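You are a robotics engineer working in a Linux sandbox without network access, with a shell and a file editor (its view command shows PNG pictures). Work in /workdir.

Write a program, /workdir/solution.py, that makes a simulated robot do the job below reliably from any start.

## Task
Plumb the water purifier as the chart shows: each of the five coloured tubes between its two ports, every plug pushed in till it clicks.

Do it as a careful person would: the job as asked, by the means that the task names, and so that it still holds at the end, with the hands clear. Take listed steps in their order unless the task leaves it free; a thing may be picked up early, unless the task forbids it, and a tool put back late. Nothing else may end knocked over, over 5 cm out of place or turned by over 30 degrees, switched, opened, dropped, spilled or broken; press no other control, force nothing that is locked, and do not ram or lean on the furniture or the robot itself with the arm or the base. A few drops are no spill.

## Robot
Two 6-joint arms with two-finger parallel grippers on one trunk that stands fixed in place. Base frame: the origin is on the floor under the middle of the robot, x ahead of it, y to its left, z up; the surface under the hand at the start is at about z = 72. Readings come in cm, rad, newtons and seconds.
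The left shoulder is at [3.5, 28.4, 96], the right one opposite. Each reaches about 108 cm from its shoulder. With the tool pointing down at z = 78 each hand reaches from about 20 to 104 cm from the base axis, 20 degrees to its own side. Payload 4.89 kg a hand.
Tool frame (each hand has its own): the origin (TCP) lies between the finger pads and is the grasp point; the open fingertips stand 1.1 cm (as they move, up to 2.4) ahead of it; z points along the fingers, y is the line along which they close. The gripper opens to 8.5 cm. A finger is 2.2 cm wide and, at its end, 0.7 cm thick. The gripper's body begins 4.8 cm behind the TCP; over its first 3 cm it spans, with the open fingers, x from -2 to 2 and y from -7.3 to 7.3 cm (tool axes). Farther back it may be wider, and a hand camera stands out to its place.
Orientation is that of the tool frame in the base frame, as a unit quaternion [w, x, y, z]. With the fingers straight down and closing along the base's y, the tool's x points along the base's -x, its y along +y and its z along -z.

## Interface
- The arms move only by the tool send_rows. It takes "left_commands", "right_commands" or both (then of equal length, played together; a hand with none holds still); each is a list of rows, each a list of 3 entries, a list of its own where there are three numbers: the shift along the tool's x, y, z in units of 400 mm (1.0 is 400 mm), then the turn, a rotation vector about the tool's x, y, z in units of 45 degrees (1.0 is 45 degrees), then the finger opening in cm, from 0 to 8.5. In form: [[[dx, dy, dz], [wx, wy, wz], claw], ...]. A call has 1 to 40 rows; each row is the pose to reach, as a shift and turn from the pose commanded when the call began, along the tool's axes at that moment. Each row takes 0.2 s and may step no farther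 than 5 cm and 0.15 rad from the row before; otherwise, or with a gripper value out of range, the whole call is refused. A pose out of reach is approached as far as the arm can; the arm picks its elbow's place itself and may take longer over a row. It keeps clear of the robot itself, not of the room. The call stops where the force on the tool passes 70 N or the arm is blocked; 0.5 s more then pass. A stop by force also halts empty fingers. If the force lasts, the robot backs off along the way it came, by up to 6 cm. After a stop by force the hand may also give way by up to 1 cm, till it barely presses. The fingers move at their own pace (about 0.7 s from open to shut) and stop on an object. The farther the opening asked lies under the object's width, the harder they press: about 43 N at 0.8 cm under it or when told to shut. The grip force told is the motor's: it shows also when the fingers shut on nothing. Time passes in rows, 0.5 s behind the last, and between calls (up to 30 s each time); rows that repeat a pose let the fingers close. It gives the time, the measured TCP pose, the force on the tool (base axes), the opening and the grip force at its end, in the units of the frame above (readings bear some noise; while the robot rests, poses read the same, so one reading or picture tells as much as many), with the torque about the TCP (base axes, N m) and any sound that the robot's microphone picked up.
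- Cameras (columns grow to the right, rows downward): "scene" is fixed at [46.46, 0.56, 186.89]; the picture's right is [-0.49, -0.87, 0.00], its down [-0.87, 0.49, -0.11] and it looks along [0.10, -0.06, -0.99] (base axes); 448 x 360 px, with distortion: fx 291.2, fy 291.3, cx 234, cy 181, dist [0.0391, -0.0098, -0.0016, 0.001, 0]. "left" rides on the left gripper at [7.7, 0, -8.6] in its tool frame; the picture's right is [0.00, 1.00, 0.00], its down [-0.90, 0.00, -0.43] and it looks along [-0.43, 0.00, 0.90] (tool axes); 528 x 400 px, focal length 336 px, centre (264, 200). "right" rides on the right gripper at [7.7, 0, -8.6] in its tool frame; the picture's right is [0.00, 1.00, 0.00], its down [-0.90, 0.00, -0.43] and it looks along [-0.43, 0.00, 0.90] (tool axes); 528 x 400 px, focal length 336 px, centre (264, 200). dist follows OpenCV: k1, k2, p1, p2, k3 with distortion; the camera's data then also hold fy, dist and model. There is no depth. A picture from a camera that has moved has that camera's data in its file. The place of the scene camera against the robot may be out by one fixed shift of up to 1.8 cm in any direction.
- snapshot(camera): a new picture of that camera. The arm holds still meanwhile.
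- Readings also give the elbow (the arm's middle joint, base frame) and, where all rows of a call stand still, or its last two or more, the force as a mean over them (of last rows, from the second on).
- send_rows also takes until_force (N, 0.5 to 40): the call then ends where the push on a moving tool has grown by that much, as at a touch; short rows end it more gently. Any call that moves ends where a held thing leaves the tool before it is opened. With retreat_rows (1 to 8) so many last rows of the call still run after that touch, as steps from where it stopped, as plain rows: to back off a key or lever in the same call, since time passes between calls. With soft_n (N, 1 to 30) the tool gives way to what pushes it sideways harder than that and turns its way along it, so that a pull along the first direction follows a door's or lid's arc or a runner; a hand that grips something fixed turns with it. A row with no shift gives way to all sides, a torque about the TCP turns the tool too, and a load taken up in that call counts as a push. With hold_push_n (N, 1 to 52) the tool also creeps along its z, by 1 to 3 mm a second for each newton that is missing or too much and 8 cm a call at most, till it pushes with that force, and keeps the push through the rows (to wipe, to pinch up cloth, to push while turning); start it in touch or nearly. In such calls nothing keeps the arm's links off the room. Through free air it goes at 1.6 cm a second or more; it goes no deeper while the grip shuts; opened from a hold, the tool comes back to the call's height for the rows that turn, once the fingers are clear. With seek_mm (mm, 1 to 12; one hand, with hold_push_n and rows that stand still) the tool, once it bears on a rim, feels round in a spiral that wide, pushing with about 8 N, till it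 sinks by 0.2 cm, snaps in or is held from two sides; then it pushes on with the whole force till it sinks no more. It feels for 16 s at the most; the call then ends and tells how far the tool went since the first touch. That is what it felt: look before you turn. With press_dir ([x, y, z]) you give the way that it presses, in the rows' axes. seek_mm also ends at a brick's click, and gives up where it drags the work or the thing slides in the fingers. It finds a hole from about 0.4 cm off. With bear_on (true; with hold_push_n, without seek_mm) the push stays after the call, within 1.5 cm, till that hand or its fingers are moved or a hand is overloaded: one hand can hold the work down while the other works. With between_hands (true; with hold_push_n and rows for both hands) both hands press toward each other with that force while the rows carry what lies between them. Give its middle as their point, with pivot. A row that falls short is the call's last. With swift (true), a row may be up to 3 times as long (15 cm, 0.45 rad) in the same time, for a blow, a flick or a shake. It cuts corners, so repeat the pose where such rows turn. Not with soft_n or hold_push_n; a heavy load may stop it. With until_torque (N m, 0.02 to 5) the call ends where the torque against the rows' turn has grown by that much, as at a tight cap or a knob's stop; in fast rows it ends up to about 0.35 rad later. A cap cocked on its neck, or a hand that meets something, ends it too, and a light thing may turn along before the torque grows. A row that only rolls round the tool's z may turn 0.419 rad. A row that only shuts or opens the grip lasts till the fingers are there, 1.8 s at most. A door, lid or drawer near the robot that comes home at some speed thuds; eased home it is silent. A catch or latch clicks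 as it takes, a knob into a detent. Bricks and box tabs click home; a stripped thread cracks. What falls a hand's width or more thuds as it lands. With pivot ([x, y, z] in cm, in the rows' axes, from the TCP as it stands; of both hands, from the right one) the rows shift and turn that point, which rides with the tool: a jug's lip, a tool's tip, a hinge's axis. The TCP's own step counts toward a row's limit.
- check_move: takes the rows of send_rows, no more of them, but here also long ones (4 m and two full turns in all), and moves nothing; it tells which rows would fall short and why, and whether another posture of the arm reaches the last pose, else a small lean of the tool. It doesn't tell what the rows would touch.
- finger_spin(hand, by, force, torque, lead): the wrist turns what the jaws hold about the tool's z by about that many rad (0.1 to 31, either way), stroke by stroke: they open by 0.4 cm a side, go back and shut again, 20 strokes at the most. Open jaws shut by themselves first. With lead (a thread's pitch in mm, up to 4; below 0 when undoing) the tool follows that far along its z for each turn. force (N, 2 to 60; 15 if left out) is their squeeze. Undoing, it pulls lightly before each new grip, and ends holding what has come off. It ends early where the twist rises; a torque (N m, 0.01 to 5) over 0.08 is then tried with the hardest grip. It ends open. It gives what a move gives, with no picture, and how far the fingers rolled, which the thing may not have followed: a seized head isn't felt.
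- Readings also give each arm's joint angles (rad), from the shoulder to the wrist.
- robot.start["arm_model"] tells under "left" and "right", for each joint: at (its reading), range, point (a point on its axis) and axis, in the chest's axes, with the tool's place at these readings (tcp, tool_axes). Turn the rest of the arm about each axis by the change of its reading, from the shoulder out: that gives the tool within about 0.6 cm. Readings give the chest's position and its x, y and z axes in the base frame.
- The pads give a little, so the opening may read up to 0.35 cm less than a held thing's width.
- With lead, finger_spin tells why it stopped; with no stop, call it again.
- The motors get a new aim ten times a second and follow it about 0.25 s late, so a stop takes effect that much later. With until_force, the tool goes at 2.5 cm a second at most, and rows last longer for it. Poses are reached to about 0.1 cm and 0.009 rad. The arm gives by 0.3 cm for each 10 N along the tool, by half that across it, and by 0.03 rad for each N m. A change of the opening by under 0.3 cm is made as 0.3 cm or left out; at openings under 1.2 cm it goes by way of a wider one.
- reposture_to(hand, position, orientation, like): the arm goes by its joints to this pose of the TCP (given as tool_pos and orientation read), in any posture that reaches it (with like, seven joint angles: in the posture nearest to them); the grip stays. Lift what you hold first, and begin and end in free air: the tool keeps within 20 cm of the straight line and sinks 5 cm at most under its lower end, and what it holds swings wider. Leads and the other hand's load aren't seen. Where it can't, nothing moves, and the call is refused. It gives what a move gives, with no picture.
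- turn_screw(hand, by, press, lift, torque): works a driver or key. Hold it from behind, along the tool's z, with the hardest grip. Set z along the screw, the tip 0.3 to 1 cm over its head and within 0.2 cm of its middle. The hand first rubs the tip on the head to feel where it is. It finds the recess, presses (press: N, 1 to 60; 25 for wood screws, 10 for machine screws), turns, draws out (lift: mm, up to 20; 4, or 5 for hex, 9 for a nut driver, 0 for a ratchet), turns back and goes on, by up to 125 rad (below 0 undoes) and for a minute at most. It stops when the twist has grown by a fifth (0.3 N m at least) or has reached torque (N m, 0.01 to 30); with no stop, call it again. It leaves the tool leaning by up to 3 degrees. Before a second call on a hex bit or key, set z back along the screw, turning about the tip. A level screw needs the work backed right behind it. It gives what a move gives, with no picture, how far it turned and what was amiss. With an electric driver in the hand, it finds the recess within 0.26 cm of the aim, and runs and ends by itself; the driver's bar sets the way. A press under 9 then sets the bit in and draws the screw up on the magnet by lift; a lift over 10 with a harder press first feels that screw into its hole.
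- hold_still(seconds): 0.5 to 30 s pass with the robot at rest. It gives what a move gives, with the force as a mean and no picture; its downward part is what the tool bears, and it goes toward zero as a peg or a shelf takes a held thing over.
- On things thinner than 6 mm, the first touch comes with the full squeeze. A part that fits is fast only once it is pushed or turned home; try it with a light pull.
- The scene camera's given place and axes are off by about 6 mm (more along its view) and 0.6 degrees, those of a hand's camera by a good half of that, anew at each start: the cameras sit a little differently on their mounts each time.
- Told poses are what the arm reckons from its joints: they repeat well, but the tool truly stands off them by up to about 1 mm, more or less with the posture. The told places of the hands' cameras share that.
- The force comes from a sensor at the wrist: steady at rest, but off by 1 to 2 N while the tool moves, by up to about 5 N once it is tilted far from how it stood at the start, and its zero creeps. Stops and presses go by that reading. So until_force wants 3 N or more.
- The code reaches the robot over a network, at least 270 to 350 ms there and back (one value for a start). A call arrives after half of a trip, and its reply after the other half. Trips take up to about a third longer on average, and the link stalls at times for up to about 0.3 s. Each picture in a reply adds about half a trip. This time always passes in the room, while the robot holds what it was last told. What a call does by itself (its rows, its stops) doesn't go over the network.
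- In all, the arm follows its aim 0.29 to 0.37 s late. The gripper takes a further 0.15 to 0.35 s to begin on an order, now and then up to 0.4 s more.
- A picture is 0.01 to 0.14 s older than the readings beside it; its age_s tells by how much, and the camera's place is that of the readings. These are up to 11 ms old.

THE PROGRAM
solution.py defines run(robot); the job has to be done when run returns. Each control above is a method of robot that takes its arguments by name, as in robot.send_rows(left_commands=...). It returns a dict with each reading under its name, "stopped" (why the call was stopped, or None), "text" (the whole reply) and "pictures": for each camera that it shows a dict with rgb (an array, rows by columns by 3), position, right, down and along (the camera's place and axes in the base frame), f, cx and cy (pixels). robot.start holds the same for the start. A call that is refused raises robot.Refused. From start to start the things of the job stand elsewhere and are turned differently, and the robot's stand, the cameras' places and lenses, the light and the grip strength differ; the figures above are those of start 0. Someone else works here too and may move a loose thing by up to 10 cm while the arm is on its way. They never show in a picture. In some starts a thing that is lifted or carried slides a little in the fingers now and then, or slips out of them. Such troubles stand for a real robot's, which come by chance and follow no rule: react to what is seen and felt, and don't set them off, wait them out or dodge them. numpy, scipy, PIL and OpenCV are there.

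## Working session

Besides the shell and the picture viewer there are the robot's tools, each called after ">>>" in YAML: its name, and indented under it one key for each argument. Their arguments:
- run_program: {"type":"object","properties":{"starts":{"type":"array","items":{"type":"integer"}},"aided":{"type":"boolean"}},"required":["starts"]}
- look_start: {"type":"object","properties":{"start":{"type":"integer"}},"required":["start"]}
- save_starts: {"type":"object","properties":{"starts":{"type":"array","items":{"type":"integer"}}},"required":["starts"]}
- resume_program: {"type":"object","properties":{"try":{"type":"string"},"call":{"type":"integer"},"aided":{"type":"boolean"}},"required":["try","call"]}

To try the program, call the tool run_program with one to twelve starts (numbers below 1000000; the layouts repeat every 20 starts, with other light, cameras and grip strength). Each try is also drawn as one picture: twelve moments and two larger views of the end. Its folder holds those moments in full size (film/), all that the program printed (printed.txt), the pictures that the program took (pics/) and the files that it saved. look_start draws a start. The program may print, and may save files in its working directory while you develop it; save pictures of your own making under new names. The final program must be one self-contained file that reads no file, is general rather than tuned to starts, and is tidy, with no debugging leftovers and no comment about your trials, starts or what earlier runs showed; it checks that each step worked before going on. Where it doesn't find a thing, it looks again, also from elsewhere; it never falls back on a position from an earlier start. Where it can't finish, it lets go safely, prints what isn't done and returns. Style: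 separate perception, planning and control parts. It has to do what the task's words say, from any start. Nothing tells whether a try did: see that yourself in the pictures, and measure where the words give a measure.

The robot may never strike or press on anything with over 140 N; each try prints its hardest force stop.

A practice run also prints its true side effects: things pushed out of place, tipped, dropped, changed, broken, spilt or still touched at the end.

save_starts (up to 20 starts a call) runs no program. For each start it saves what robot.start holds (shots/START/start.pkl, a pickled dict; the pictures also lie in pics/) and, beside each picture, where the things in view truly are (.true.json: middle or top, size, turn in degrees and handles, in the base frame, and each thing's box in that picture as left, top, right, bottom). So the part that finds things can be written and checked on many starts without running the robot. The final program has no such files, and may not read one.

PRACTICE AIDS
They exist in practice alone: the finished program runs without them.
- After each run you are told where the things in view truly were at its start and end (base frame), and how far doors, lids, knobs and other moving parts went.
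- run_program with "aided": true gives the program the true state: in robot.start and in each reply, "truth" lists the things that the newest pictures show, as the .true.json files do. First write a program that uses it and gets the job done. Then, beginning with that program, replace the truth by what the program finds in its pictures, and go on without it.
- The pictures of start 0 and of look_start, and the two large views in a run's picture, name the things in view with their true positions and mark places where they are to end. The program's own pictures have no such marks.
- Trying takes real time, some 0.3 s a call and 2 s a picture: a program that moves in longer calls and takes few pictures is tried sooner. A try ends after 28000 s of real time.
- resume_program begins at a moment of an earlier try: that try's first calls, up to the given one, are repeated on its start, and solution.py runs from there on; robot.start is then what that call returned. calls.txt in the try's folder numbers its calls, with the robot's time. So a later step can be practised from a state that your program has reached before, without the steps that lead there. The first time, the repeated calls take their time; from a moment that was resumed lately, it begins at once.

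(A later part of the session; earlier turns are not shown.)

View /workdir/v/m.png

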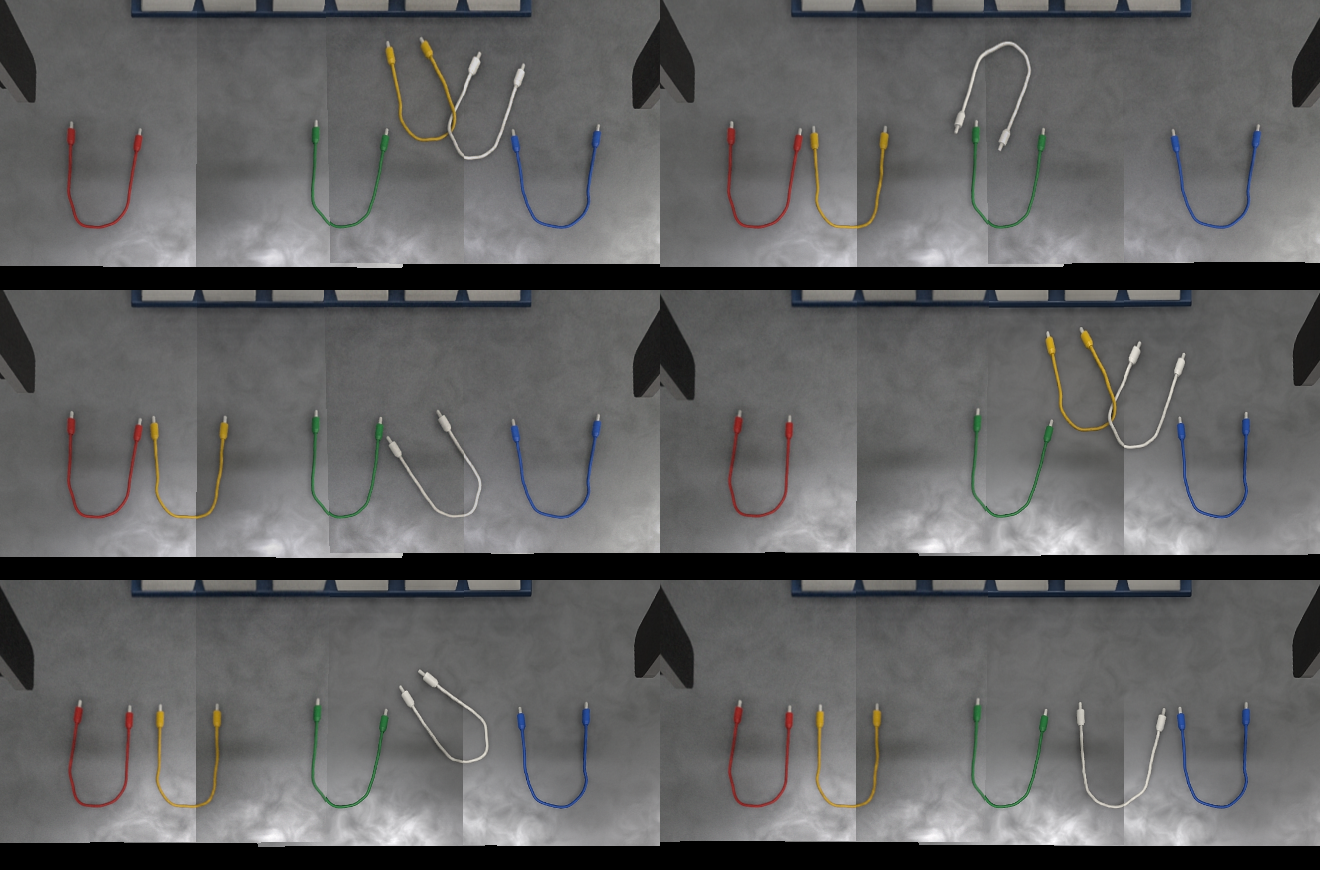

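```bash
cd /workdir && cat src/[0-9]*.py > solution.py && python3 -m py_compile solution.py && echo ok && grep -n -i -E "dbg|truth|open\(|pickle" solution.py; awk 'length>120' solution.py | wc -l; md5sum solution.py; diff dev/final_020.py solution.py
```

```text
ok
0
030ec5da9a812bc9c832e59b45244ec6  solution.py
45,46c45,46
< PLUG_BACK, BODY_BACK, BODY_FRONT, PLUG_TIP = -2.25, -1.45, 0.75, 2.25
< BODY_RADIUS, CONE_RADIUS, STEM_RADIUS, TUBE_RADIUS = 0.75, 0.45, 0.3, 0.32
---
> PLUG_BACK, BODY_FRONT, PLUG_TIP = -2.25, 0.75, 2.25
> BODY_RADIUS, STEM_RADIUS, TUBE_RADIUS = 0.75, 0.3, 0.32
591c591
<         """Whether a loose tube lies in its place in the row, or has been moved often enough."""
---
>         """Whether a loose tube lies in its place in the row and on no other, or has been moved often enough."""
595c595,601
<         return placed or self.progress.shifts[tube.colour] >= 3
---
>         in_the_way = any(self.covers(tube, other) for other in self.tubes)
>         return (placed and not in_the_way) or self.progress.shifts[tube.colour] >= 3
> 
>     def covers(self, upper, lower):
>         """Whether one tube lies across another."""
>         points = np.linspace(lower.line[:-1], lower.line[1:], 3, endpoint=False).reshape(-1, 3)
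>         return upper is not lower and upper.distance(points[self.counter.others(lower.colour, points)]) < 1
677c683
<         covering = [other for other in self.tubes if other is not tube and other.distance(tube.line[~tube.shown]) < 1]
---
>         covering = [other for other in self.tubes if self.covers(other, tube)]
```

>>> run_program:
  starts: [210001,220003,230005,240007,250009,260011,270013,280015,290017,300019]

```text
start 210001: the program ran to its end; ended at 910 s after 344 calls; force stops 0; side effects: none; picture: runs/023_start210001/film.png
truly, at the start (base frame, cm): red tube middle [69.9, 19.8, 72.4]; red plug middle [81.1, 25.1, 72.7], turned -90.0 degrees; red plug middle [81.2, 14.7, 72.7], turned -90.0 degrees; yellow tube middle [73.0, 6.1, 72.6]; yellow plug middle [87.0, 4.0, 72.7], turned -119.0 degrees; yellow plug middle [74.6, -7.2, 72.8], turned -147.0 degrees; green tube middle [71.9, 41.3, 72.4]; green plug middle [82.7, 47.3, 72.7], turned -86.0 degrees; green plug middle [83.5, 37.0, 72.7], turned -85.0 degrees; white tube middle [71.1, -21.8, 72.4]; white plug middle [83.2, -19.3, 72.7], turned -103.0 degrees; white plug middle [80.8, -29.5, 72.7], turned -103.0 degrees; blue tube middle [70.9, 8.2, 72.4]; blue plug middle [82.8, 10.4, 72.7], turned -104.0 degrees; blue plug middle [81.1, 3.3, 72.7], turned -89.0 degrees
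truly, at the end (base frame, cm): red tube middle [78.8, 26.2, 75.1]; red plug middle [88.7, 38.0, 76.5], turned -90.0 degrees; red plug middle [88.7, 14.4, 76.5], turned -91.0 degrees; yellow tube middle [78.1, 18.4, 74.7]; yellow plug middle [88.6, 27.6, 76.5], turned -89.0 degrees; yellow plug middle [88.7, 9.2, 76.5], turned -90.0 degrees; green tube middle [78.5, 11.8, 74.5]; green plug middle [88.6, 22.4, 76.5], turned -89.0 degrees; green plug middle [88.6, 1.2, 76.5], turned -91.0 degrees; white tube middle [78.5, -14.6, 74.6]; white plug middle [88.7, -4.0, 76.5], turned -89.0 degrees; white plug middle [88.6, -25.2, 76.5], turned -91.0 degrees; blue tube middle [77.9, -22.4, 74.7]; blue plug middle [88.7, -14.6, 76.5], turned -90.0 degrees; blue plug middle [88.6, -30.4, 76.5], turned -90.0 degrees
Done: all ten plugs clicked home.

start 220003: the program ran to its end; ended at 897 s after 336 calls; force stops 0; side effects: none; picture: runs/023_start220003/film.png
truly, at the start (base frame, cm): red tube middle [67.0, 14.3, 72.4]; red plug middle [79.2, 16.5, 72.7], turned -105.0 degrees; red plug middle [76.5, 6.4, 72.7], turned -105.0 degrees; yellow tube middle [65.4, -13.2, 72.6]; yellow plug middle [76.5, -7.8, 72.8], turned -89.0 degrees; yellow plug middle [76.8, -18.3, 72.7], turned -90.0 degrees; green tube middle [61.4, 32.4, 72.4]; green plug middle [68.7, 42.4, 72.7], turned -61.0 degrees; green plug middle [73.8, 33.3, 72.7], turned -61.0 degrees; white tube middle [68.0, -26.9, 72.4]; white plug middle [80.3, -27.9, 72.7], turned -119.0 degrees; white plug middle [75.2, -36.9, 72.7], turned -119.0 degrees; blue tube middle [68.2, -4.7, 72.4]; blue plug middle [80.2, -1.6, 72.7], turned -101.0 degrees; blue plug middle [78.3,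 -11.8, 72.7], turned -100.0 degrees
truly, at the end (base frame, cm): red tube middle [73.8, 26.3, 74.9]; red plug middle [83.7, 38.0, 76.5], turned -90.0 degrees; red plug middle [83.6, 14.4, 76.5], turned -91.0 degrees; yellow tube middle [73.2, 18.4, 74.6]; yellow plug middle [83.7, 27.6, 76.5], turned -90.0 degrees; yellow plug middle [83.7, 9.2, 76.5], turned -90.0 degrees; green tube middle [73.6, 11.8, 74.4]; green plug middle [83.7, 22.4, 76.5], turned -89.0 degrees; green plug middle [83.7, 1.2, 76.5], turned -91.0 degrees; white tube middle [73.5, -14.7, 74.6]; white plug middle [83.6, -4.0, 76.5], turned -89.0 degrees; white plug middle [83.7, -25.2, 76.5], turned -90.0 degrees; blue tube middle [72.9, -22.5, 74.7]; blue plug middle [83.6, -14.6, 76.5], turned -90.0 degrees; blue plug middle [83.7, -30.4, 76.5], turned -89.0 degrees
Done: all ten plugs clicked home.

start 230005: the program ran to its end; ended at 780 s after 321 calls; force stops 0; side effects: none; picture: runs/023_start230005/film.png
truly, at the start (base frame, cm): red tube middle [65.5, 9.9, 72.4]; red plug middle [76.3, 14.8, 72.7], turned -86.0 degrees; red plug middle [77.1, 4.5, 72.7], turned -86.0 degrees; yellow tube middle [52.1, -5.2, 72.6]; yellow plug middle [60.1, 4.5, 72.8], turned -65.0 degrees; yellow plug middle [64.8, -6.3, 72.8], turned -70.0 degrees; green tube middle [50.1, 40.4, 72.4]; green plug middle [62.4, 38.5, 72.7], turned -124.0 degrees; green plug middle [56.6, 29.9, 72.7], turned -124.0 degrees; white tube middle [53.9, -34.4, 72.4]; white plug middle [60.2, -23.8, 72.7], turned -56.0 degrees; white plug middle [66.1, -32.4, 72.7], turned -56.0 degrees; blue tube middle [63.9, -7.4, 72.4]; blue plug middle [73.8, -0.1, 72.7], turned -79.0 degrees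; blue plug middle [76.0, -10.2, 72.7], turned -78.0 degrees
truly, at the end (base frame, cm): red tube middle [68.8, 26.6, 75.1]; red plug middle [78.6, 38.0, 76.5], turned -89.0 degrees; red plug middle [78.7, 14.4, 76.5], turned -90.0 degrees; yellow tube middle [68.1, 18.4, 74.6]; yellow plug middle [78.6, 27.6, 76.5], turned -90.0 degrees; yellow plug middle [78.7, 9.2, 76.5], turned -90.0 degrees; green tube middle [68.5, 11.8, 74.5]; green plug middle [78.7, 22.4, 76.5], turned -89.0 degrees; green plug middle [78.6, 1.2, 76.5], turned -91.0 degrees; white tube middle [68.6, -14.6, 74.7]; white plug middle [78.7, -4.0, 76.5], turned -89.0 degrees; white plug middle [78.7, -25.2, 76.5], turned -90.0 degrees; blue tube middle [67.9, -22.5, 74.7]; blue plug middle [78.7, -14.6, 76.5], turned -90.0 degrees; blue plug middle [78.7, -30.4, 76.5], turned -90.0 degrees
Done: all ten plugs clicked home.

start 240007: the program ran to its end; ended at 811 s after 316 calls; force stops 0; side effects: none; picture: runs/023_start240007/film.png
truly, at the start (base frame, cm): red tube middle [65.4, 8.7, 73.0]; red plug middle [76.5, 13.8, 72.7], turned -90.0 degrees; red plug middle [76.5, 3.4, 72.7], turned -90.0 degrees; yellow tube middle [64.9, -27.7, 72.4]; yellow plug middle [72.2, -17.7, 72.7], turned -61.0 degrees; yellow plug middle [77.3, -26.8, 72.7], turned -61.0 degrees; green tube middle [52.5, 19.4, 72.4]; green plug middle [64.4, 23.0, 72.7], turned -98.0 degrees; green plug middle [62.9, 12.7, 72.7], turned -98.0 degrees; white tube middle [61.8, -45.5, 72.4]; white plug middle [70.4, -36.6, 72.7], turned -69.0 degrees; white plug middle [74.2, -46.3, 72.7], turned -69.0 degrees; blue tube middle [60.8, -2.2, 72.4]; blue plug middle [73.2, -1.4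, 72.7], turned -111.0 degrees; blue plug middle [69.4, -11.1, 72.7], turned -111.0 degrees
truly, at the end (base frame, cm): red tube middle [68.8, 16.3, 75.3]; red plug middle [78.6, 28.0, 76.5], turned -90.0 degrees; red plug middle [78.7, 4.5, 76.5], turned -91.0 degrees; yellow tube middle [68.1, 8.4, 74.7]; yellow plug middle [78.6, 17.6, 76.5], turned -90.0 degrees; yellow plug middle [78.7, -0.7, 76.5], turned -91.0 degrees; green tube middle [68.6, 1.8, 74.6]; green plug middle [78.7, 12.4, 76.5], turned -89.0 degrees; green plug middle [78.8, -8.8, 76.5], turned -90.0 degrees; white tube middle [68.5, -24.6, 74.6]; white plug middle [78.6, -14.0, 76.5], turned -89.0 degrees; white plug middle [78.7, -35.1, 76.5], turned -91.0 degrees; blue tube middle [67.9, -32.4, 74.7]; blue plug middle [78.7, -24.6, 76.5], turned -90.0 degrees; blue plug middle [78.6, -40.4, 76.5], turned -90.0 degrees
Done: all ten plugs clicked home.

start 250009: the program ran to its end; ended at 828 s after 326 calls; force stops 0; side effects: none; picture: runs/023_start250009/film.png
truly, at the start (base frame, cm): red tube middle [61.9, 11.7, 72.4]; red plug middle [75.0, 15.2, 72.7], turned -121.0 degrees; red plug middle [69.7, 6.2, 72.7], turned -121.0 degrees; yellow tube middle [59.7, -27.5, 72.4]; yellow plug middle [67.9, -18.2, 72.7], turned -66.0 degrees; yellow plug middle [72.1, -27.7, 72.7], turned -66.0 degrees; green tube middle [47.8, 15.5, 72.5]; green plug middle [59.1, 20.9, 72.7], turned -89.0 degrees; green plug middle [59.0, 10.5, 72.8], turned -89.0 degrees; white tube middle [56.4, -44.1, 72.4]; white plug middle [63.0, -33.6, 72.7], turned -57.0 degrees; white plug middle [68.7, -42.3, 72.7], turned -57.0 degrees; blue tube middle [65.4, -1.0,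 72.4]; blue plug middle [76.9, 3.6, 72.7], turned -93.0 degrees; blue plug middle [76.4, -6.8, 72.7], turned -93.0 degrees
truly, at the end (base frame, cm): red tube middle [69.5, 14.3, 75.1]; red plug middle [78.7, 28.0, 76.5], turned -90.0 degrees; red plug middle [78.7, 4.4, 76.5], turned -91.0 degrees; yellow tube middle [68.2, 8.4, 74.5]; yellow plug middle [78.7, 17.6, 76.5], turned -90.0 degrees; yellow plug middle [78.7, -0.8, 76.5], turned -91.0 degrees; green tube middle [68.6, 1.8, 74.4]; green plug middle [78.7, 12.4, 76.5], turned -89.0 degrees; green plug middle [78.7, -8.8, 76.5], turned -91.0 degrees; white tube middle [68.6, -24.6, 74.6]; white plug middle [78.7, -14.0, 76.5], turned -89.0 degrees; white plug middle [78.7, -35.2, 76.5], turned -90.0 degrees; blue tube middle [68.0, -32.4, 74.6]; blue plug middle [78.7, -24.6, 76.5], turned -90.0 degrees; blue plug middle [78.7, -40.4, 76.5], turned -90.0 degrees
Done: all ten plugs clicked home.

start 260011: the program ran to its end; ended at 812 s after 312 calls; force stops 0; side effects: none; picture: runs/023_start260011/film.png
truly, at the start (base frame, cm): red tube middle [51.4, 14.4, 72.6]; red plug middle [60.2, 23.0, 72.7], turned -69.0 degrees; red plug middle [63.3, 14.3, 72.8], turned -65.0 degrees; yellow tube middle [52.0, -11.3, 72.4]; yellow plug middle [64.4, -10.5, 72.7], turned -111.0 degrees; yellow plug middle [60.7, -20.2, 72.7], turned -111.0 degrees; green tube middle [49.5, 40.2, 72.4]; green plug middle [61.9, 40.3, 72.7], turned -114.0 degrees; green plug middle [57.6, 30.8, 72.7], turned -114.0 degrees; white tube middle [55.7, -39.0, 72.4]; white plug middle [66.9, -33.8, 72.7], turned -90.0 degrees; white plug middle [67.0, -44.2, 72.7], turned -90.0 degrees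; blue tube middle [55.1, 7.4, 72.4]; blue plug middle [67.5, 5.8, 72.7], turned -122.0 degrees; blue plug middle [61.8, -2.9, 72.7], turned -121.0 degrees
truly, at the end (base frame, cm): red tube middle [58.8, 21.2, 74.9]; red plug middle [68.7, 33.0, 76.5], turned -90.0 degrees; red plug middle [68.7, 9.4, 76.5], turned -91.0 degrees; yellow tube middle [58.2, 13.4, 74.5]; yellow plug middle [68.7, 22.6, 76.5], turned -90.0 degrees; yellow plug middle [68.7, 4.2, 76.5], turned -91.0 degrees; green tube middle [58.6, 6.8, 74.5]; green plug middle [68.7, 17.4, 76.5], turned -89.0 degrees; green plug middle [68.7, -3.8, 76.5], turned -90.0 degrees; white tube middle [58.5, -19.6, 74.6]; white plug middle [68.6, -9.0, 76.5], turned -89.0 degrees; white plug middle [68.6, -30.2, 76.5], turned -90.0 degrees; blue tube middle [58.0, -27.4, 74.7]; blue plug middle [68.7, -19.6, 76.5], turned -90.0 degrees; blue plug middle [68.7, -35.4, 76.5], turned -90.0 degrees
Done: all ten plugs clicked home.

start 270013: the program ran to its end; ended at 821 s after 328 calls; force stops 0; side effects: none; picture: runs/023_start270013/film.png
truly, at the start (base frame, cm): red tube middle [61.6, 3.4, 72.4]; red plug middle [73.8, 6.0, 72.7], turned -103.0 degrees; red plug middle [71.4, -4.2, 72.8], turned -103.0 degrees; yellow tube middle [74.1, -23.1, 72.4]; yellow plug middle [82.9, -14.3, 72.7], turned -70.0 degrees; yellow plug middle [86.5, -24.1, 72.7], turned -70.0 degrees; green tube middle [73.8, 18.6, 72.4]; green plug middle [85.6, 22.5, 72.7], turned -96.0 degrees; green plug middle [84.4, 12.2, 72.7], turned -96.0 degrees; white tube middle [65.2, -33.5, 72.5]; white plug middle [71.7, -23.0, 72.8], turned -58.0 degrees; white plug middle [77.8, -32.5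, 72.7], turned -60.0 degrees; blue tube middle [74.6, -2.4, 72.4]; blue plug middle [83.8, 5.9, 72.7], turned -73.0 degrees; blue plug middle [86.8, -4.1, 72.7], turned -73.0 degrees
truly, at the end (base frame, cm): red tube middle [78.9, 16.2, 75.0]; red plug middle [88.7, 28.0, 76.5], turned -90.0 degrees; red plug middle [88.7, 4.4, 76.5], turned -91.0 degrees; yellow tube middle [78.1, 8.4, 74.6]; yellow plug middle [88.6, 17.6, 76.5], turned -89.0 degrees; yellow plug middle [88.7, -0.8, 76.5], turned -91.0 degrees; green tube middle [78.6, 1.8, 74.4]; green plug middle [88.7, 12.4, 76.5], turned -89.0 degrees; green plug middle [88.7, -8.8, 76.5], turned -90.0 degrees; white tube middle [78.4, -24.6, 74.7]; white plug middle [88.6, -14.0, 76.5], turned -89.0 degrees; white plug middle [88.6, -35.2, 76.5], turned -91.0 degrees; blue tube middle [77.9, -32.5, 74.7]; blue plug middle [88.7, -24.6, 76.5], turned -90.0 degrees; blue plug middle [88.7, -40.4, 76.5], turned -90.0 degrees
Done: all ten plugs clicked home.

start 280015: the program ran to its end; ended at 837 s after 338 calls; force stops 0; side effects: none; picture: runs/023_start280015/film.png
truly, at the start (base frame, cm): red tube middle [62.9, -0.8, 72.4]; red plug middle [70.4, 8.7, 72.7], turned -64.0 degrees; red plug middle [75.5, -0.3, 72.7], turned -65.0 degrees; yellow tube middle [57.2, -29.9, 72.4]; yellow plug middle [64.5, -19.9, 72.7], turned -61.0 degrees; yellow plug middle [69.6, -29.0, 72.7], turned -61.0 degrees; green tube middle [62.0, 29.5, 72.4]; green plug middle [74.3, 28.8, 72.7], turned -118.0 degrees; green plug middle [69.5, 19.6, 72.7], turned -118.0 degrees; white tube middle [61.9, -47.6, 72.4]; white plug middle [68.3, -37.0, 72.7], turned -56.0 degrees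; white plug middle [74.1, -45.6, 72.7], turned -56.0 degrees; blue tube middle [64.9, -12.9, 72.4]; blue plug middle [74.7, -5.1, 72.7], turned -75.0 degrees; blue plug middle [76.9, -15.2, 72.7], turned -76.0 degrees
truly, at the end (base frame, cm): red tube middle [68.9, 11.3, 74.9]; red plug middle [78.7, 23.0, 76.5], turned -90.0 degrees; red plug middle [78.7, -0.6, 76.5], turned -91.0 degrees; yellow tube middle [68.1, 3.4, 74.5]; yellow plug middle [78.6, 12.6, 76.5], turned -90.0 degrees; yellow plug middle [78.7, -5.8, 76.5], turned -91.0 degrees; green tube middle [68.5, -3.2, 74.4]; green plug middle [78.7, 7.4, 76.5], turned -89.0 degrees; green plug middle [78.6, -13.8, 76.5], turned -91.0 degrees; white tube middle [68.5, -29.6, 74.6]; white plug middle [78.7, -19.0, 76.5], turned -89.0 degrees; white plug middle [78.6, -40.2, 76.5], turned -90.0 degrees; blue tube middle [67.9, -37.5, 74.7]; blue plug middle [78.6, -29.6, 76.5], turned -90.0 degrees; blue plug middle [78.6, -45.4, 76.5], turned -90.0 degrees
Done: all ten plugs clicked home.

start 290017: the program ran to its end; ended at 844 s after 326 calls; force stops 0; side effects: none; picture: runs/023_start290017/film.png
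truly, at the start (base frame, cm): red tube middle [62.0, 18.4, 72.4]; red plug middle [72.2, 25.1, 72.7], turned -79.0 degrees; red plug middle [73.3, 18.0, 72.7], turned -65.0 degrees; yellow tube middle [64.3, -12.2, 72.9]; yellow plug middle [76.4, -9.8, 72.7], turned -105.0 degrees; yellow plug middle [73.8, -19.9, 72.7], turned -104.0 degrees; green tube middle [61.0, 33.2, 72.4]; green plug middle [71.0, 40.5, 72.7], turned -79.0 degrees; green plug middle [73.0, 30.3, 72.7], turned -79.0 degrees; white tube middle [51.5, -22.6, 72.4]; white plug middle [62.8, -17.7, 72.7], turned -92.0 degrees; white plug middle [62.6, -28.1, 72.7], turned -92.0 degrees; blue tube middle [59.3, 3.6, 72.4]; blue plug middle [70.6, 3.5, 72.7], turned -113.0 degrees; blue plug middle [69.8, 0.2, 72.7], turned -85.0 degrees
truly, at the end (base frame, cm): red tube middle [68.8, 21.3, 75.0]; red plug middle [78.7, 33.0, 76.5], turned -90.0 degrees; red plug middle [78.7, 9.5, 76.5], turned -91.0 degrees; yellow tube middle [68.2, 13.3, 74.8]; yellow plug middle [78.6, 22.6, 76.5], turned -89.0 degrees; yellow plug middle [78.7, 4.3, 76.5], turned -91.0 degrees; green tube middle [68.5, 6.8, 74.5]; green plug middle [78.6, 17.4, 76.5], turned -89.0 degrees; green plug middle [78.7, -3.7, 76.5], turned -91.0 degrees; white tube middle [68.5, -19.6, 74.5]; white plug middle [78.7, -9.0, 76.5], turned -89.0 degrees; white plug middle [78.7, -30.1, 76.5], turned -91.0 degrees; blue tube middle [68.0, -27.4, 74.6]; blue plug middle [78.7, -19.6, 76.5], turned -90.0 degrees; blue plug middle [78.8, -35.4, 76.5], turned -90.0 degrees
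Done: all ten plugs clicked home.

start 300019: the program ran to its end; ended at 847 s after 324 calls; force stops 0; side effects: none; picture: runs/023_start300019/film.png
truly, at the start (base frame, cm): red tube middle [67.0, 9.3, 72.7]; red plug middle [75.6, 15.9, 72.7], turned -79.0 degrees; red plug middle [78.4, 12.1, 73.4], turned -54.0 degrees; yellow tube middle [67.8, -22.0, 72.4]; yellow plug middle [78.8, -16.3, 72.7], turned -87.0 degrees; yellow plug middle [79.3, -26.7, 72.7], turned -87.0 degrees; green tube middle [74.7, 30.8, 72.4]; green plug middle [86.2, 35.4, 72.7], turned -93.0 degrees; green plug middle [85.7, 25.0, 72.7], turned -93.0 degrees; white tube middle [79.6, -50.0, 72.4]; white plug middle [86.4, -39.7, 72.7], turned -58.0 degrees; white plug middle [91.9, -48.6, 72.7], turned -58.0 degrees; blue tube middle [71.7, 8.1, 72.4]; blue plug middle [84.4, 8.9, 72.7], turned -112.0 degrees; blue plug middle [79.7, -1.5, 72.7], turned -114.0 degrees
truly, at the end (base frame, cm): red tube middle [78.8, 16.3, 75.0]; red plug middle [88.7, 28.0, 76.5], turned -89.0 degrees; red plug middle [88.6, 4.5, 76.5], turned -91.0 degrees; yellow tube middle [78.1, 8.5, 74.6]; yellow plug middle [88.7, 17.6, 76.5], turned -90.0 degrees; yellow plug middle [88.6, -0.7, 76.5], turned -91.0 degrees; green tube middle [78.6, 1.9, 74.5]; green plug middle [88.7, 12.4, 76.5], turned -90.0 degrees; green plug middle [88.7, -8.7, 76.5], turned -91.0 degrees; white tube middle [78.5, -24.5, 74.7]; white plug middle [88.7, -14.0, 76.5], turned -90.0 degrees; white plug middle [88.7, -35.1, 76.5], turned -91.0 degrees; blue tube middle [77.9, -32.3, 74.7]; blue plug middle [88.8, -24.6, 76.5], turned -90.0 degrees; blue plug middle [88.6, -40.4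, 76.5], turned -90.0 degrees
Done: all ten plugs clicked home.
```

```bash
cd /workdir && md5sum solution.py && ls runs | grep -E "^02[3-9]"
```

```text
030ec5da9a812bc9c832e59b45244ec6  solution.py
023_start210001
023_start220003
023_start230005
023_start240007
023_start250009
023_start260011
023_start270013
023_start280015
023_start290017
023_start300019
```

>>> run_program:
  starts: [310000,320002,330004,340006,350008,360010,370012,380014,390016,400018]

```text
start 310000: the program ran to its end; ended at 939 s after 365 calls; force stops 0; side effects: none; picture: runs/024_start310000/film.png
truly, at the start (base frame, cm): red tube middle [56.4, 10.2, 72.6]; red plug middle [65.4, 18.6, 72.7], turned -69.0 degrees; red plug middle [67.5, 11.6, 72.8], turned -55.0 degrees; yellow tube middle [50.1, -22.0, 72.4]; yellow plug middle [59.6, -14.0, 72.7], turned -74.0 degrees; yellow plug middle [62.4, -24.0, 72.7], turned -74.0 degrees; green tube middle [53.4, 31.7, 72.4]; green plug middle [65.3, 34.9, 72.7], turned -100.0 degrees; green plug middle [63.5, 24.7, 72.7], turned -100.0 degrees; white tube middle [59.3, -31.1, 72.4]; white plug middle [70.7, -25.4, 72.7], turned -92.0 degrees; white plug middle [70.4, -35.8, 72.7], turned -92.0 degrees; blue tube middle [58.4, 0.6, 72.6]; blue plug middle [70.0, 2.9, 72.7], turned -105.0 degrees; blue plug middle [68.9, -6.0, 72.7], turned -100.0 degrees
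truly, at the end (base frame, cm): red tube middle [63.8, 16.2, 74.9]; red plug middle [73.7, 28.0, 76.5], turned -89.0 degrees; red plug middle [73.6, 4.4, 76.5], turned -91.0 degrees; yellow tube middle [63.2, 8.4, 74.6]; yellow plug middle [73.7, 17.6, 76.5], turned -90.0 degrees; yellow plug middle [73.7, -0.8, 76.5], turned -91.0 degrees; green tube middle [63.5, 1.8, 74.4]; green plug middle [73.6, 12.4, 76.5], turned -89.0 degrees; green plug middle [73.6, -8.8, 76.5], turned -91.0 degrees; white tube middle [63.5, -25.1, 74.7]; white plug middle [73.7, -14.0, 76.5], turned -89.0 degrees; white plug middle [73.7, -35.2, 76.5], turned -90.0 degrees; blue tube middle [63.0, -32.4, 74.7]; blue plug middle [73.7, -24.6, 76.5], turned -90.0 degrees; blue plug middle [73.7, -40.4, 76.5], turned -90.0 degrees
Done: all ten plugs clicked home.

start 320002: the program ran to its end; ended at 855 s after 334 calls; force stops 0; side effects: none; picture: runs/024_start320002/film.png
truly, at the start (base frame, cm): red tube middle [60.9, 10.4, 72.4]; red plug middle [72.4, 15.0, 72.7], turned -93.0 degrees; red plug middle [71.8, 4.6, 72.7], turned -93.0 degrees; yellow tube middle [63.5, -21.2, 72.7]; yellow plug middle [75.1, -23.5, 72.8], turned -125.0 degrees; yellow plug middle [71.6, -29.6, 72.7], turned -112.0 degrees; green tube middle [61.5, 26.5, 72.4]; green plug middle [71.9, 33.1, 72.7], turned -82.0 degrees; green plug middle [73.3, 22.8, 72.7], turned -82.0 degrees; white tube middle [62.5, -46.7, 72.4]; white plug middle [74.2, -42.7, 72.7], turned -96.0 degrees; white plug middle [73.1, -53.1, 72.7], turned -96.0 degrees; blue tube middle [58.9, -12.5, 72.4]; blue plug middle [66.3, -2.6, 72.7], turned -62.0 degrees; blue plug middle [71.2, -11.8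, 72.7], turned -62.0 degrees
truly, at the end (base frame, cm): red tube middle [68.9, 11.2, 75.1]; red plug middle [78.7, 23.0, 76.5], turned -90.0 degrees; red plug middle [78.7, -0.6, 76.5], turned -91.0 degrees; yellow tube middle [68.2, 3.5, 74.6]; yellow plug middle [78.7, 12.6, 76.5], turned -90.0 degrees; yellow plug middle [78.7, -5.7, 76.5], turned -91.0 degrees; green tube middle [68.6, -3.2, 74.5]; green plug middle [78.7, 7.4, 76.5], turned -89.0 degrees; green plug middle [78.7, -13.7, 76.5], turned -91.0 degrees; white tube middle [68.6, -29.6, 74.4]; white plug middle [78.7, -19.0, 76.5], turned -89.0 degrees; white plug middle [78.7, -40.2, 76.5], turned -90.0 degrees; blue tube middle [68.0, -37.4, 74.6]; blue plug middle [78.8, -29.6, 76.5], turned -90.0 degrees; blue plug middle [78.7, -45.4, 76.5], turned -91.0 degrees
Done: all ten plugs clicked home.

start 330004: the program ran to its end; ended at 873 s after 346 calls; force stops 0; side effects: none; picture: runs/024_start330004/film.png
truly, at the start (base frame, cm): red tube middle [50.6, 9.7, 72.5]; red plug middle [61.8, 13.4, 72.7], turned -95.0 degrees; red plug middle [61.6, 8.1, 72.8], turned -73.0 degrees; yellow tube middle [59.3, -18.4, 72.4]; yellow plug middle [70.8, -13.6, 72.7], turned -91.0 degrees; yellow plug middle [70.3, -23.9, 72.7], turned -92.0 degrees; green tube middle [57.1, 32.7, 72.4]; green plug middle [69.4, 33.8, 72.7], turned -110.0 degrees; green plug middle [65.9, 24.0, 72.7], turned -110.0 degrees; white tube middle [51.6, -38.5, 72.4]; white plug middle [62.2, -32.1, 72.7], turned -84.0 degrees; white plug middle [63.3, -42.4, 72.7], turned -84.0 degrees; blue tube middle [54.2, 0.1, 72.7]; blue plug middle [65.4, -3.3, 72.7], turned -133.0 degrees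; blue plug middle [61.1, -9.8, 72.7], turned -122.0 degrees
truly, at the end (base frame, cm): red tube middle [63.8, 16.2, 75.0]; red plug middle [73.6, 28.0, 76.5], turned -90.0 degrees; red plug middle [73.7, 4.5, 76.5], turned -91.0 degrees; yellow tube middle [63.1, 8.5, 74.6]; yellow plug middle [73.7, 17.6, 76.5], turned -90.0 degrees; yellow plug middle [73.6, -0.7, 76.5], turned -91.0 degrees; green tube middle [63.5, 1.8, 74.5]; green plug middle [73.6, 12.4, 76.5], turned -89.0 degrees; green plug middle [73.7, -8.7, 76.5], turned -91.0 degrees; white tube middle [63.5, -24.6, 74.7]; white plug middle [73.7, -14.0, 76.5], turned -89.0 degrees; white plug middle [73.6, -35.2, 76.5], turned -90.0 degrees; blue tube middle [62.9, -32.5, 75.2]; blue plug middle [73.8, -40.4, 76.5], turned 90.0 degrees; blue plug middle [73.7, -24.6, 76.5], turned 90.0 degrees
Done: all ten plugs clicked home.

start 340006: the program ran to its end; ended at 817 s after 318 calls; force stops 0; side effects: none; picture: runs/024_start340006/film.png
truly, at the start (base frame, cm): red tube middle [63.6, -3.6, 72.9]; red plug middle [69.8, 6.9, 72.8], turned -56.0 degrees; red plug middle [76.4, -2.1, 72.8], turned -61.0 degrees; yellow tube middle [54.4, -13.5, 72.8]; yellow plug middle [65.8, -10.7, 72.9], turned -102.0 degrees; yellow plug middle [65.1, -19.1, 72.7], turned -94.0 degrees; green tube middle [69.0, 36.2, 72.4]; green plug middle [81.4, 36.5, 72.7], turned -114.0 degrees; green plug middle [77.2, 26.9, 72.7], turned -114.0 degrees; white tube middle [57.3, -27.1, 72.4]; white plug middle [69.3, -24.2, 72.7], turned -101.0 degrees; white plug middle [67.3, -34.4, 72.7], turned -101.0 degrees; blue tube middle [63.8, -3.7, 72.4]; blue plug middle [75.6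, 1.8, 72.7], turned -88.0 degrees; blue plug middle [74.3, -10.0, 72.7], turned -93.0 degrees
truly, at the end (base frame, cm): red tube middle [68.8, 16.1, 75.1]; red plug middle [78.6, 28.0, 76.5], turned -90.0 degrees; red plug middle [78.7, 4.4, 76.5], turned -90.0 degrees; yellow tube middle [68.1, 8.3, 74.7]; yellow plug middle [78.6, 17.6, 76.5], turned -89.0 degrees; yellow plug middle [78.7, -0.8, 76.5], turned -90.0 degrees; green tube middle [68.6, 1.8, 74.6]; green plug middle [78.7, 12.4, 76.5], turned -89.0 degrees; green plug middle [78.7, -8.8, 76.5], turned -90.0 degrees; white tube middle [68.5, -24.5, 74.6]; white plug middle [78.7, -14.0, 76.5], turned -90.0 degrees; white plug middle [78.6, -35.2, 76.5], turned -91.0 degrees; blue tube middle [67.9, -32.5, 74.7]; blue plug middle [78.7, -24.6, 76.5], turned -90.0 degrees; blue plug middle [78.7, -40.4, 76.5], turned -90.0 degrees
Done: all ten plugs clicked home.

start 350008: the program ran to its end; ended at 978 s after 367 calls; force stops 0; side effects: none; picture: runs/024_start350008/film.png
truly, at the start (base frame, cm): red tube middle [74.4, 26.7, 72.4]; red plug middle [86.6, 28.7, 72.7], turned -105.0 degrees; red plug middle [83.8, 18.8, 72.7], turned -105.0 degrees; yellow tube middle [70.4, -8.8, 72.4]; yellow plug middle [82.9, -6.8, 72.7], turned -106.0 degrees; yellow plug middle [79.4, -17.3, 72.7], turned -106.0 degrees; green tube middle [70.0, 31.7, 72.6]; green plug middle [81.3, 35.1, 72.7], turned -100.0 degrees; green plug middle [81.1, 26.4, 72.8], turned -92.0 degrees; white tube middle [66.0, -19.4, 72.6]; white plug middle [72.6, -7.4, 72.8], turned -51.0 degrees; white plug middle [79.3, -22.1, 72.7], turned -77.0 degrees; blue tube middle [72.5, 10.4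, 72.4]; blue plug middle [80.9, 1.3, 72.7], turned -113.0 degrees
truly, at the end (base frame, cm): red tube middle [78.8, 26.2, 75.0]; red plug middle [88.6, 38.0, 76.5], turned -90.0 degrees; red plug middle [88.7, 14.5, 76.5], turned -91.0 degrees; yellow tube middle [78.2, 18.4, 74.6]; yellow plug middle [88.7, 27.6, 76.5], turned -89.0 degrees; yellow plug middle [88.7, 9.3, 76.5], turned -91.0 degrees; green tube middle [78.5, 11.9, 74.5]; green plug middle [88.6, 22.4, 76.5], turned -89.0 degrees; green plug middle [88.6, 1.3, 76.5], turned -91.0 degrees; white tube middle [78.5, -14.7, 74.6]; white plug middle [88.6, -4.0, 76.5], turned -89.0 degrees; white plug middle [88.7, -25.2, 76.5], turned -90.0 degrees; blue tube middle [78.0, -22.4, 74.7]; blue plug middle [88.8, -14.6, 76.5], turned -90.0 degrees; blue plug middle [88.8, -30.4, 76.5], turned -90.0 degrees
Done: all ten plugs clicked home.

start 360010: the program ran to its end; ended at 833 s after 309 calls; force stops 0; side effects: none; picture: runs/024_start360010/film.png
truly, at the start (base frame, cm): red tube middle [69.1, 31.9, 72.9]; red plug middle [82.3, 29.7, 72.7], turned -123.0 degrees; red plug middle [72.2, 19.2, 72.8], turned -141.0 degrees; yellow tube middle [72.3, -5.5, 72.4]; yellow plug middle [82.7, 1.3, 72.7], turned -84.0 degrees; yellow plug middle [84.2, -10.6, 72.7], turned -89.0 degrees; green tube middle [62.2, 32.3, 72.4]; green plug middle [72.3, 39.5, 72.7], turned -79.0 degrees; green plug middle [74.0, 30.3, 72.7], turned -74.0 degrees; white tube middle [71.7, -17.5, 72.6]; white plug middle [73.8, -4.0, 72.8], turned -32.0 degrees; white plug middle [84.8, -15.0, 72.7], turned -52.0 degrees; blue tube middle [75.4, 9.2, 72.4]; blue plug middle [85.6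, 16.2, 72.7], turned -80.0 degrees; blue plug middle [87.3, 6.0, 72.7], turned -80.0 degrees
truly, at the end (base frame, cm): red tube middle [78.8, 31.3, 75.0]; red plug middle [88.7, 43.0, 76.5], turned -90.0 degrees; red plug middle [88.7, 19.4, 76.5], turned -91.0 degrees; yellow tube middle [78.1, 23.4, 74.6]; yellow plug middle [88.6, 32.6, 76.5], turned -89.0 degrees; yellow plug middle [88.7, 14.2, 76.5], turned -91.0 degrees; green tube middle [78.5, 16.8, 74.5]; green plug middle [88.6, 27.4, 76.5], turned -89.0 degrees; green plug middle [88.6, 6.2, 76.5], turned -91.0 degrees; white tube middle [78.5, -9.6, 74.6]; white plug middle [88.7, 1.0, 76.5], turned -89.0 degrees; white plug middle [88.7, -20.2, 76.5], turned -91.0 degrees; blue tube middle [77.9, -17.5, 74.7]; blue plug middle [88.7, -9.6, 76.5], turned -90.0 degrees; blue plug middle [88.7, -25.4, 76.5], turned -90.0 degrees
Done: all ten plugs clicked home.

start 370012: the program ran to its end; ended at 729 s after 294 calls; force stops 0; side effects: none; picture: runs/024_start370012/film.png
truly, at the start (base frame, cm): red tube middle [64.6, 9.6, 72.6]; red plug middle [76.8, 11.3, 72.7], turned -107.0 degrees; red plug middle [74.0, 1.4, 72.8], turned -107.0 degrees; yellow tube middle [59.1, -12.8, 72.4]; yellow plug middle [70.2, -7.2, 72.7], turned -88.0 degrees; yellow plug middle [70.5, -17.6, 72.7], turned -88.0 degrees; green tube middle [70.4, 26.0, 72.4]; green plug middle [81.5, 31.6, 72.7], turned -88.0 degrees; green plug middle [81.9, 21.2, 72.7], turned -88.0 degrees; white tube middle [62.6, -27.0, 72.4]; white plug middle [75.0, -27.3, 72.7], turned -116.0 degrees; white plug middle [70.4, -36.7, 72.7], turned -116.0 degrees; blue tube middle [68.8, 2.7, 72.4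]; blue plug middle [80.9, 5.1, 72.7], turned -104.0 degrees; blue plug middle [78.5, -5.0, 72.7], turned -104.0 degrees
truly, at the end (base frame, cm): red tube middle [73.8, 21.3, 75.0]; red plug middle [83.7, 33.0, 76.5], turned -90.0 degrees; red plug middle [83.6, 9.4, 76.5], turned -91.0 degrees; yellow tube middle [73.1, 13.4, 74.6]; yellow plug middle [83.7, 22.6, 76.5], turned -90.0 degrees; yellow plug middle [83.7, 4.2, 76.5], turned -91.0 degrees; green tube middle [73.5, 6.8, 74.5]; green plug middle [83.7, 17.4, 76.5], turned -89.0 degrees; green plug middle [83.7, -3.8, 76.5], turned -91.0 degrees; white tube middle [73.4, -19.6, 74.7]; white plug middle [83.6, -9.0, 76.5], turned -89.0 degrees; white plug middle [83.6, -30.2, 76.5], turned -91.0 degrees; blue tube middle [72.9, -27.4, 74.7]; blue plug middle [83.7, -19.6, 76.5], turned -90.0 degrees; blue plug middle [83.6, -35.4, 76.5], turned -90.0 degrees
Done: all ten plugs clicked home.

start 380014: the program ran to its end; ended at 768 s after 310 calls; force stops 0; side effects: none; picture: runs/024_start380014/film.png
truly, at the start (base frame, cm): red tube middle [74.8, 11.6, 72.4]; red plug middle [84.7, 19.0, 72.7], turned -78.0 degrees; red plug middle [86.8, 8.8, 72.7], turned -78.0 degrees; yellow tube middle [71.6, -18.6, 72.6]; yellow plug middle [81.7, -11.6, 72.7], turned -78.0 degrees; yellow plug middle [82.8, -18.7, 72.8], turned -64.0 degrees; green tube middle [72.4, 32.1, 72.4]; green plug middle [81.8, 40.2, 72.7], turned -74.0 degrees; green plug middle [84.7, 30.2, 72.7], turned -74.0 degrees; white tube middle [68.1, -29.3, 72.7]; white plug middle [79.7, -28.8, 72.8], turned -114.0 degrees; white plug middle [77.4, -37.7, 72.7], turned -110.0 degrees; blue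 tube middle [69.5, -2.6, 72.4]; blue plug middle [80.4, 3.3, 72.7], turned -86.0 degrees; blue plug middle [81.0, -7.1, 72.7], turned -86.0 degrees
truly, at the end (base frame, cm): red tube middle [78.8, 21.2, 75.0]; red plug middle [88.7, 33.0, 76.5], turned -90.0 degrees; red plug middle [88.7, 9.5, 76.5], turned -91.0 degrees; yellow tube middle [78.1, 13.4, 74.6]; yellow plug middle [88.6, 22.6, 76.5], turned -89.0 degrees; yellow plug middle [88.7, 4.3, 76.5], turned -91.0 degrees; green tube middle [78.5, 6.9, 74.5]; green plug middle [88.7, 17.4, 76.5], turned -89.0 degrees; green plug middle [88.6, -3.7, 76.5], turned -91.0 degrees; white tube middle [78.4, -19.6, 74.7]; white plug middle [88.7, -9.0, 76.5], turned -89.0 degrees; white plug middle [88.6, -30.1, 76.5], turned -91.0 degrees; blue tube middle [77.9, -27.4, 74.7]; blue plug middle [88.8, -19.6, 76.5], turned -90.0 degrees; blue plug middle [88.6, -35.4, 76.5], turned -90.0 degrees
Done: all ten plugs clicked home.

start 390016: the program ran to its end; ended at 798 s after 309 calls; force stops 0; side effects: none; picture: runs/024_start390016/film.png
truly, at the start (base frame, cm): red tube middle [64.4, 6.6, 72.4]; red plug middle [73.2, 14.6, 72.7], turned -75.0 degrees; red plug middle [77.0, 4.9, 72.7], turned -75.0 degrees; yellow tube middle [58.0, -6.3, 72.4]; yellow plug middle [70.9, -7.3, 72.7], turned -116.0 degrees; yellow plug middle [64.8, -15.9, 72.7], turned -116.0 degrees; green tube middle [73.5, 40.4, 72.4]; green plug middle [85.9, 40.6, 72.7], turned -113.0 degrees; green plug middle [81.7, 31.1, 72.7], turned -113.0 degrees; white tube middle [61.6, -22.2, 72.4]; white plug middle [73.9, -23.6, 72.7], turned -121.0 degrees; white plug middle [68.5, -32.5, 72.7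], turned -121.0 degrees; blue tube middle [68.4, -10.3, 72.6]; blue plug middle [80.1, -8.2, 72.8], turned -100.0 degrees; blue plug middle [78.3, -18.5, 72.7], turned -100.0 degrees
truly, at the end (base frame, cm): red tube middle [73.8, 16.3, 75.0]; red plug middle [83.7, 28.0, 76.5], turned -90.0 degrees; red plug middle [83.6, 4.4, 76.5], turned -91.0 degrees; yellow tube middle [73.2, 8.4, 74.6]; yellow plug middle [83.6, 17.6, 76.5], turned -89.0 degrees; yellow plug middle [83.7, -0.8, 76.5], turned -90.0 degrees; green tube middle [73.5, 1.8, 74.5]; green plug middle [83.7, 12.4, 76.5], turned -89.0 degrees; green plug middle [83.6, -8.8, 76.5], turned -91.0 degrees; white tube middle [73.5, -24.6, 74.6]; white plug middle [83.7, -14.0, 76.5], turned -89.0 degrees; white plug middle [83.7, -35.2, 76.5], turned -90.0 degrees; blue tube middle [72.9, -31.7, 74.9]; blue plug middle [83.7, -24.6, 76.5], turned -90.0 degrees; blue plug middle [83.6, -40.4, 76.5], turned -90.0 degrees
Done: all ten plugs clicked home.

start 400018: the program ran to its end; ended at 998 s after 384 calls; force stops 0; side effects: none; picture: runs/024_start400018/film.png
truly, at the start (base frame, cm): red tube middle [59.8, -2.0, 72.5]; red plug middle [65.5, 8.9, 72.8], turned -53.0 degrees; red plug middle [72.1, 0.5, 72.7], turned -54.0 degrees; yellow tube middle [59.8, -14.6, 72.6]; yellow plug middle [72.2, -9.8, 72.7], turned -91.0 degrees; yellow plug middle [69.8, -21.9, 72.8], turned -100.0 degrees; green tube middle [63.6, 41.8, 72.4]; green plug middle [76.0, 41.5, 72.7], turned -116.0 degrees; green plug middle [71.4, 32.2, 72.7], turned -116.0 degrees; white tube middle [67.2, -23.1, 72.4]; white plug middle [79.2, -20.2, 72.7], turned -102.0 degrees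; white plug middle [77.2, -30.4, 72.7], turned -101.0 degrees; blue tube middle [67.9, 8.3, 72.4]; blue plug middle [79.1, 13.6, 72.7], turned -89.0 degrees; blue plug middle [79.2, 3.2, 72.7], turned -89.0 degrees
truly, at the end (base frame, cm): red tube middle [73.8, 21.2, 75.0]; red plug middle [83.7, 33.0, 76.5], turned -90.0 degrees; red plug middle [83.7, 9.5, 76.5], turned -91.0 degrees; yellow tube middle [73.1, 13.4, 74.6]; yellow plug middle [83.6, 22.6, 76.5], turned -89.0 degrees; yellow plug middle [83.7, 4.3, 76.5], turned -91.0 degrees; green tube middle [73.5, 6.8, 74.5]; green plug middle [83.6, 17.4, 76.5], turned -89.0 degrees; green plug middle [83.7, -3.7, 76.5], turned -91.0 degrees; white tube middle [73.5, -19.6, 74.7]; white plug middle [83.6, -9.0, 76.5], turned -89.0 degrees; white plug middle [83.8, -30.2, 76.5], turned -90.0 degrees; blue tube middle [72.9, -27.5, 74.7]; blue plug middle [83.7, -19.6, 76.5], turned -90.0 degrees; blue plug middle [83.7, -35.4, 76.5], turned -90.0 degrees
Done: all ten plugs clicked home.
```

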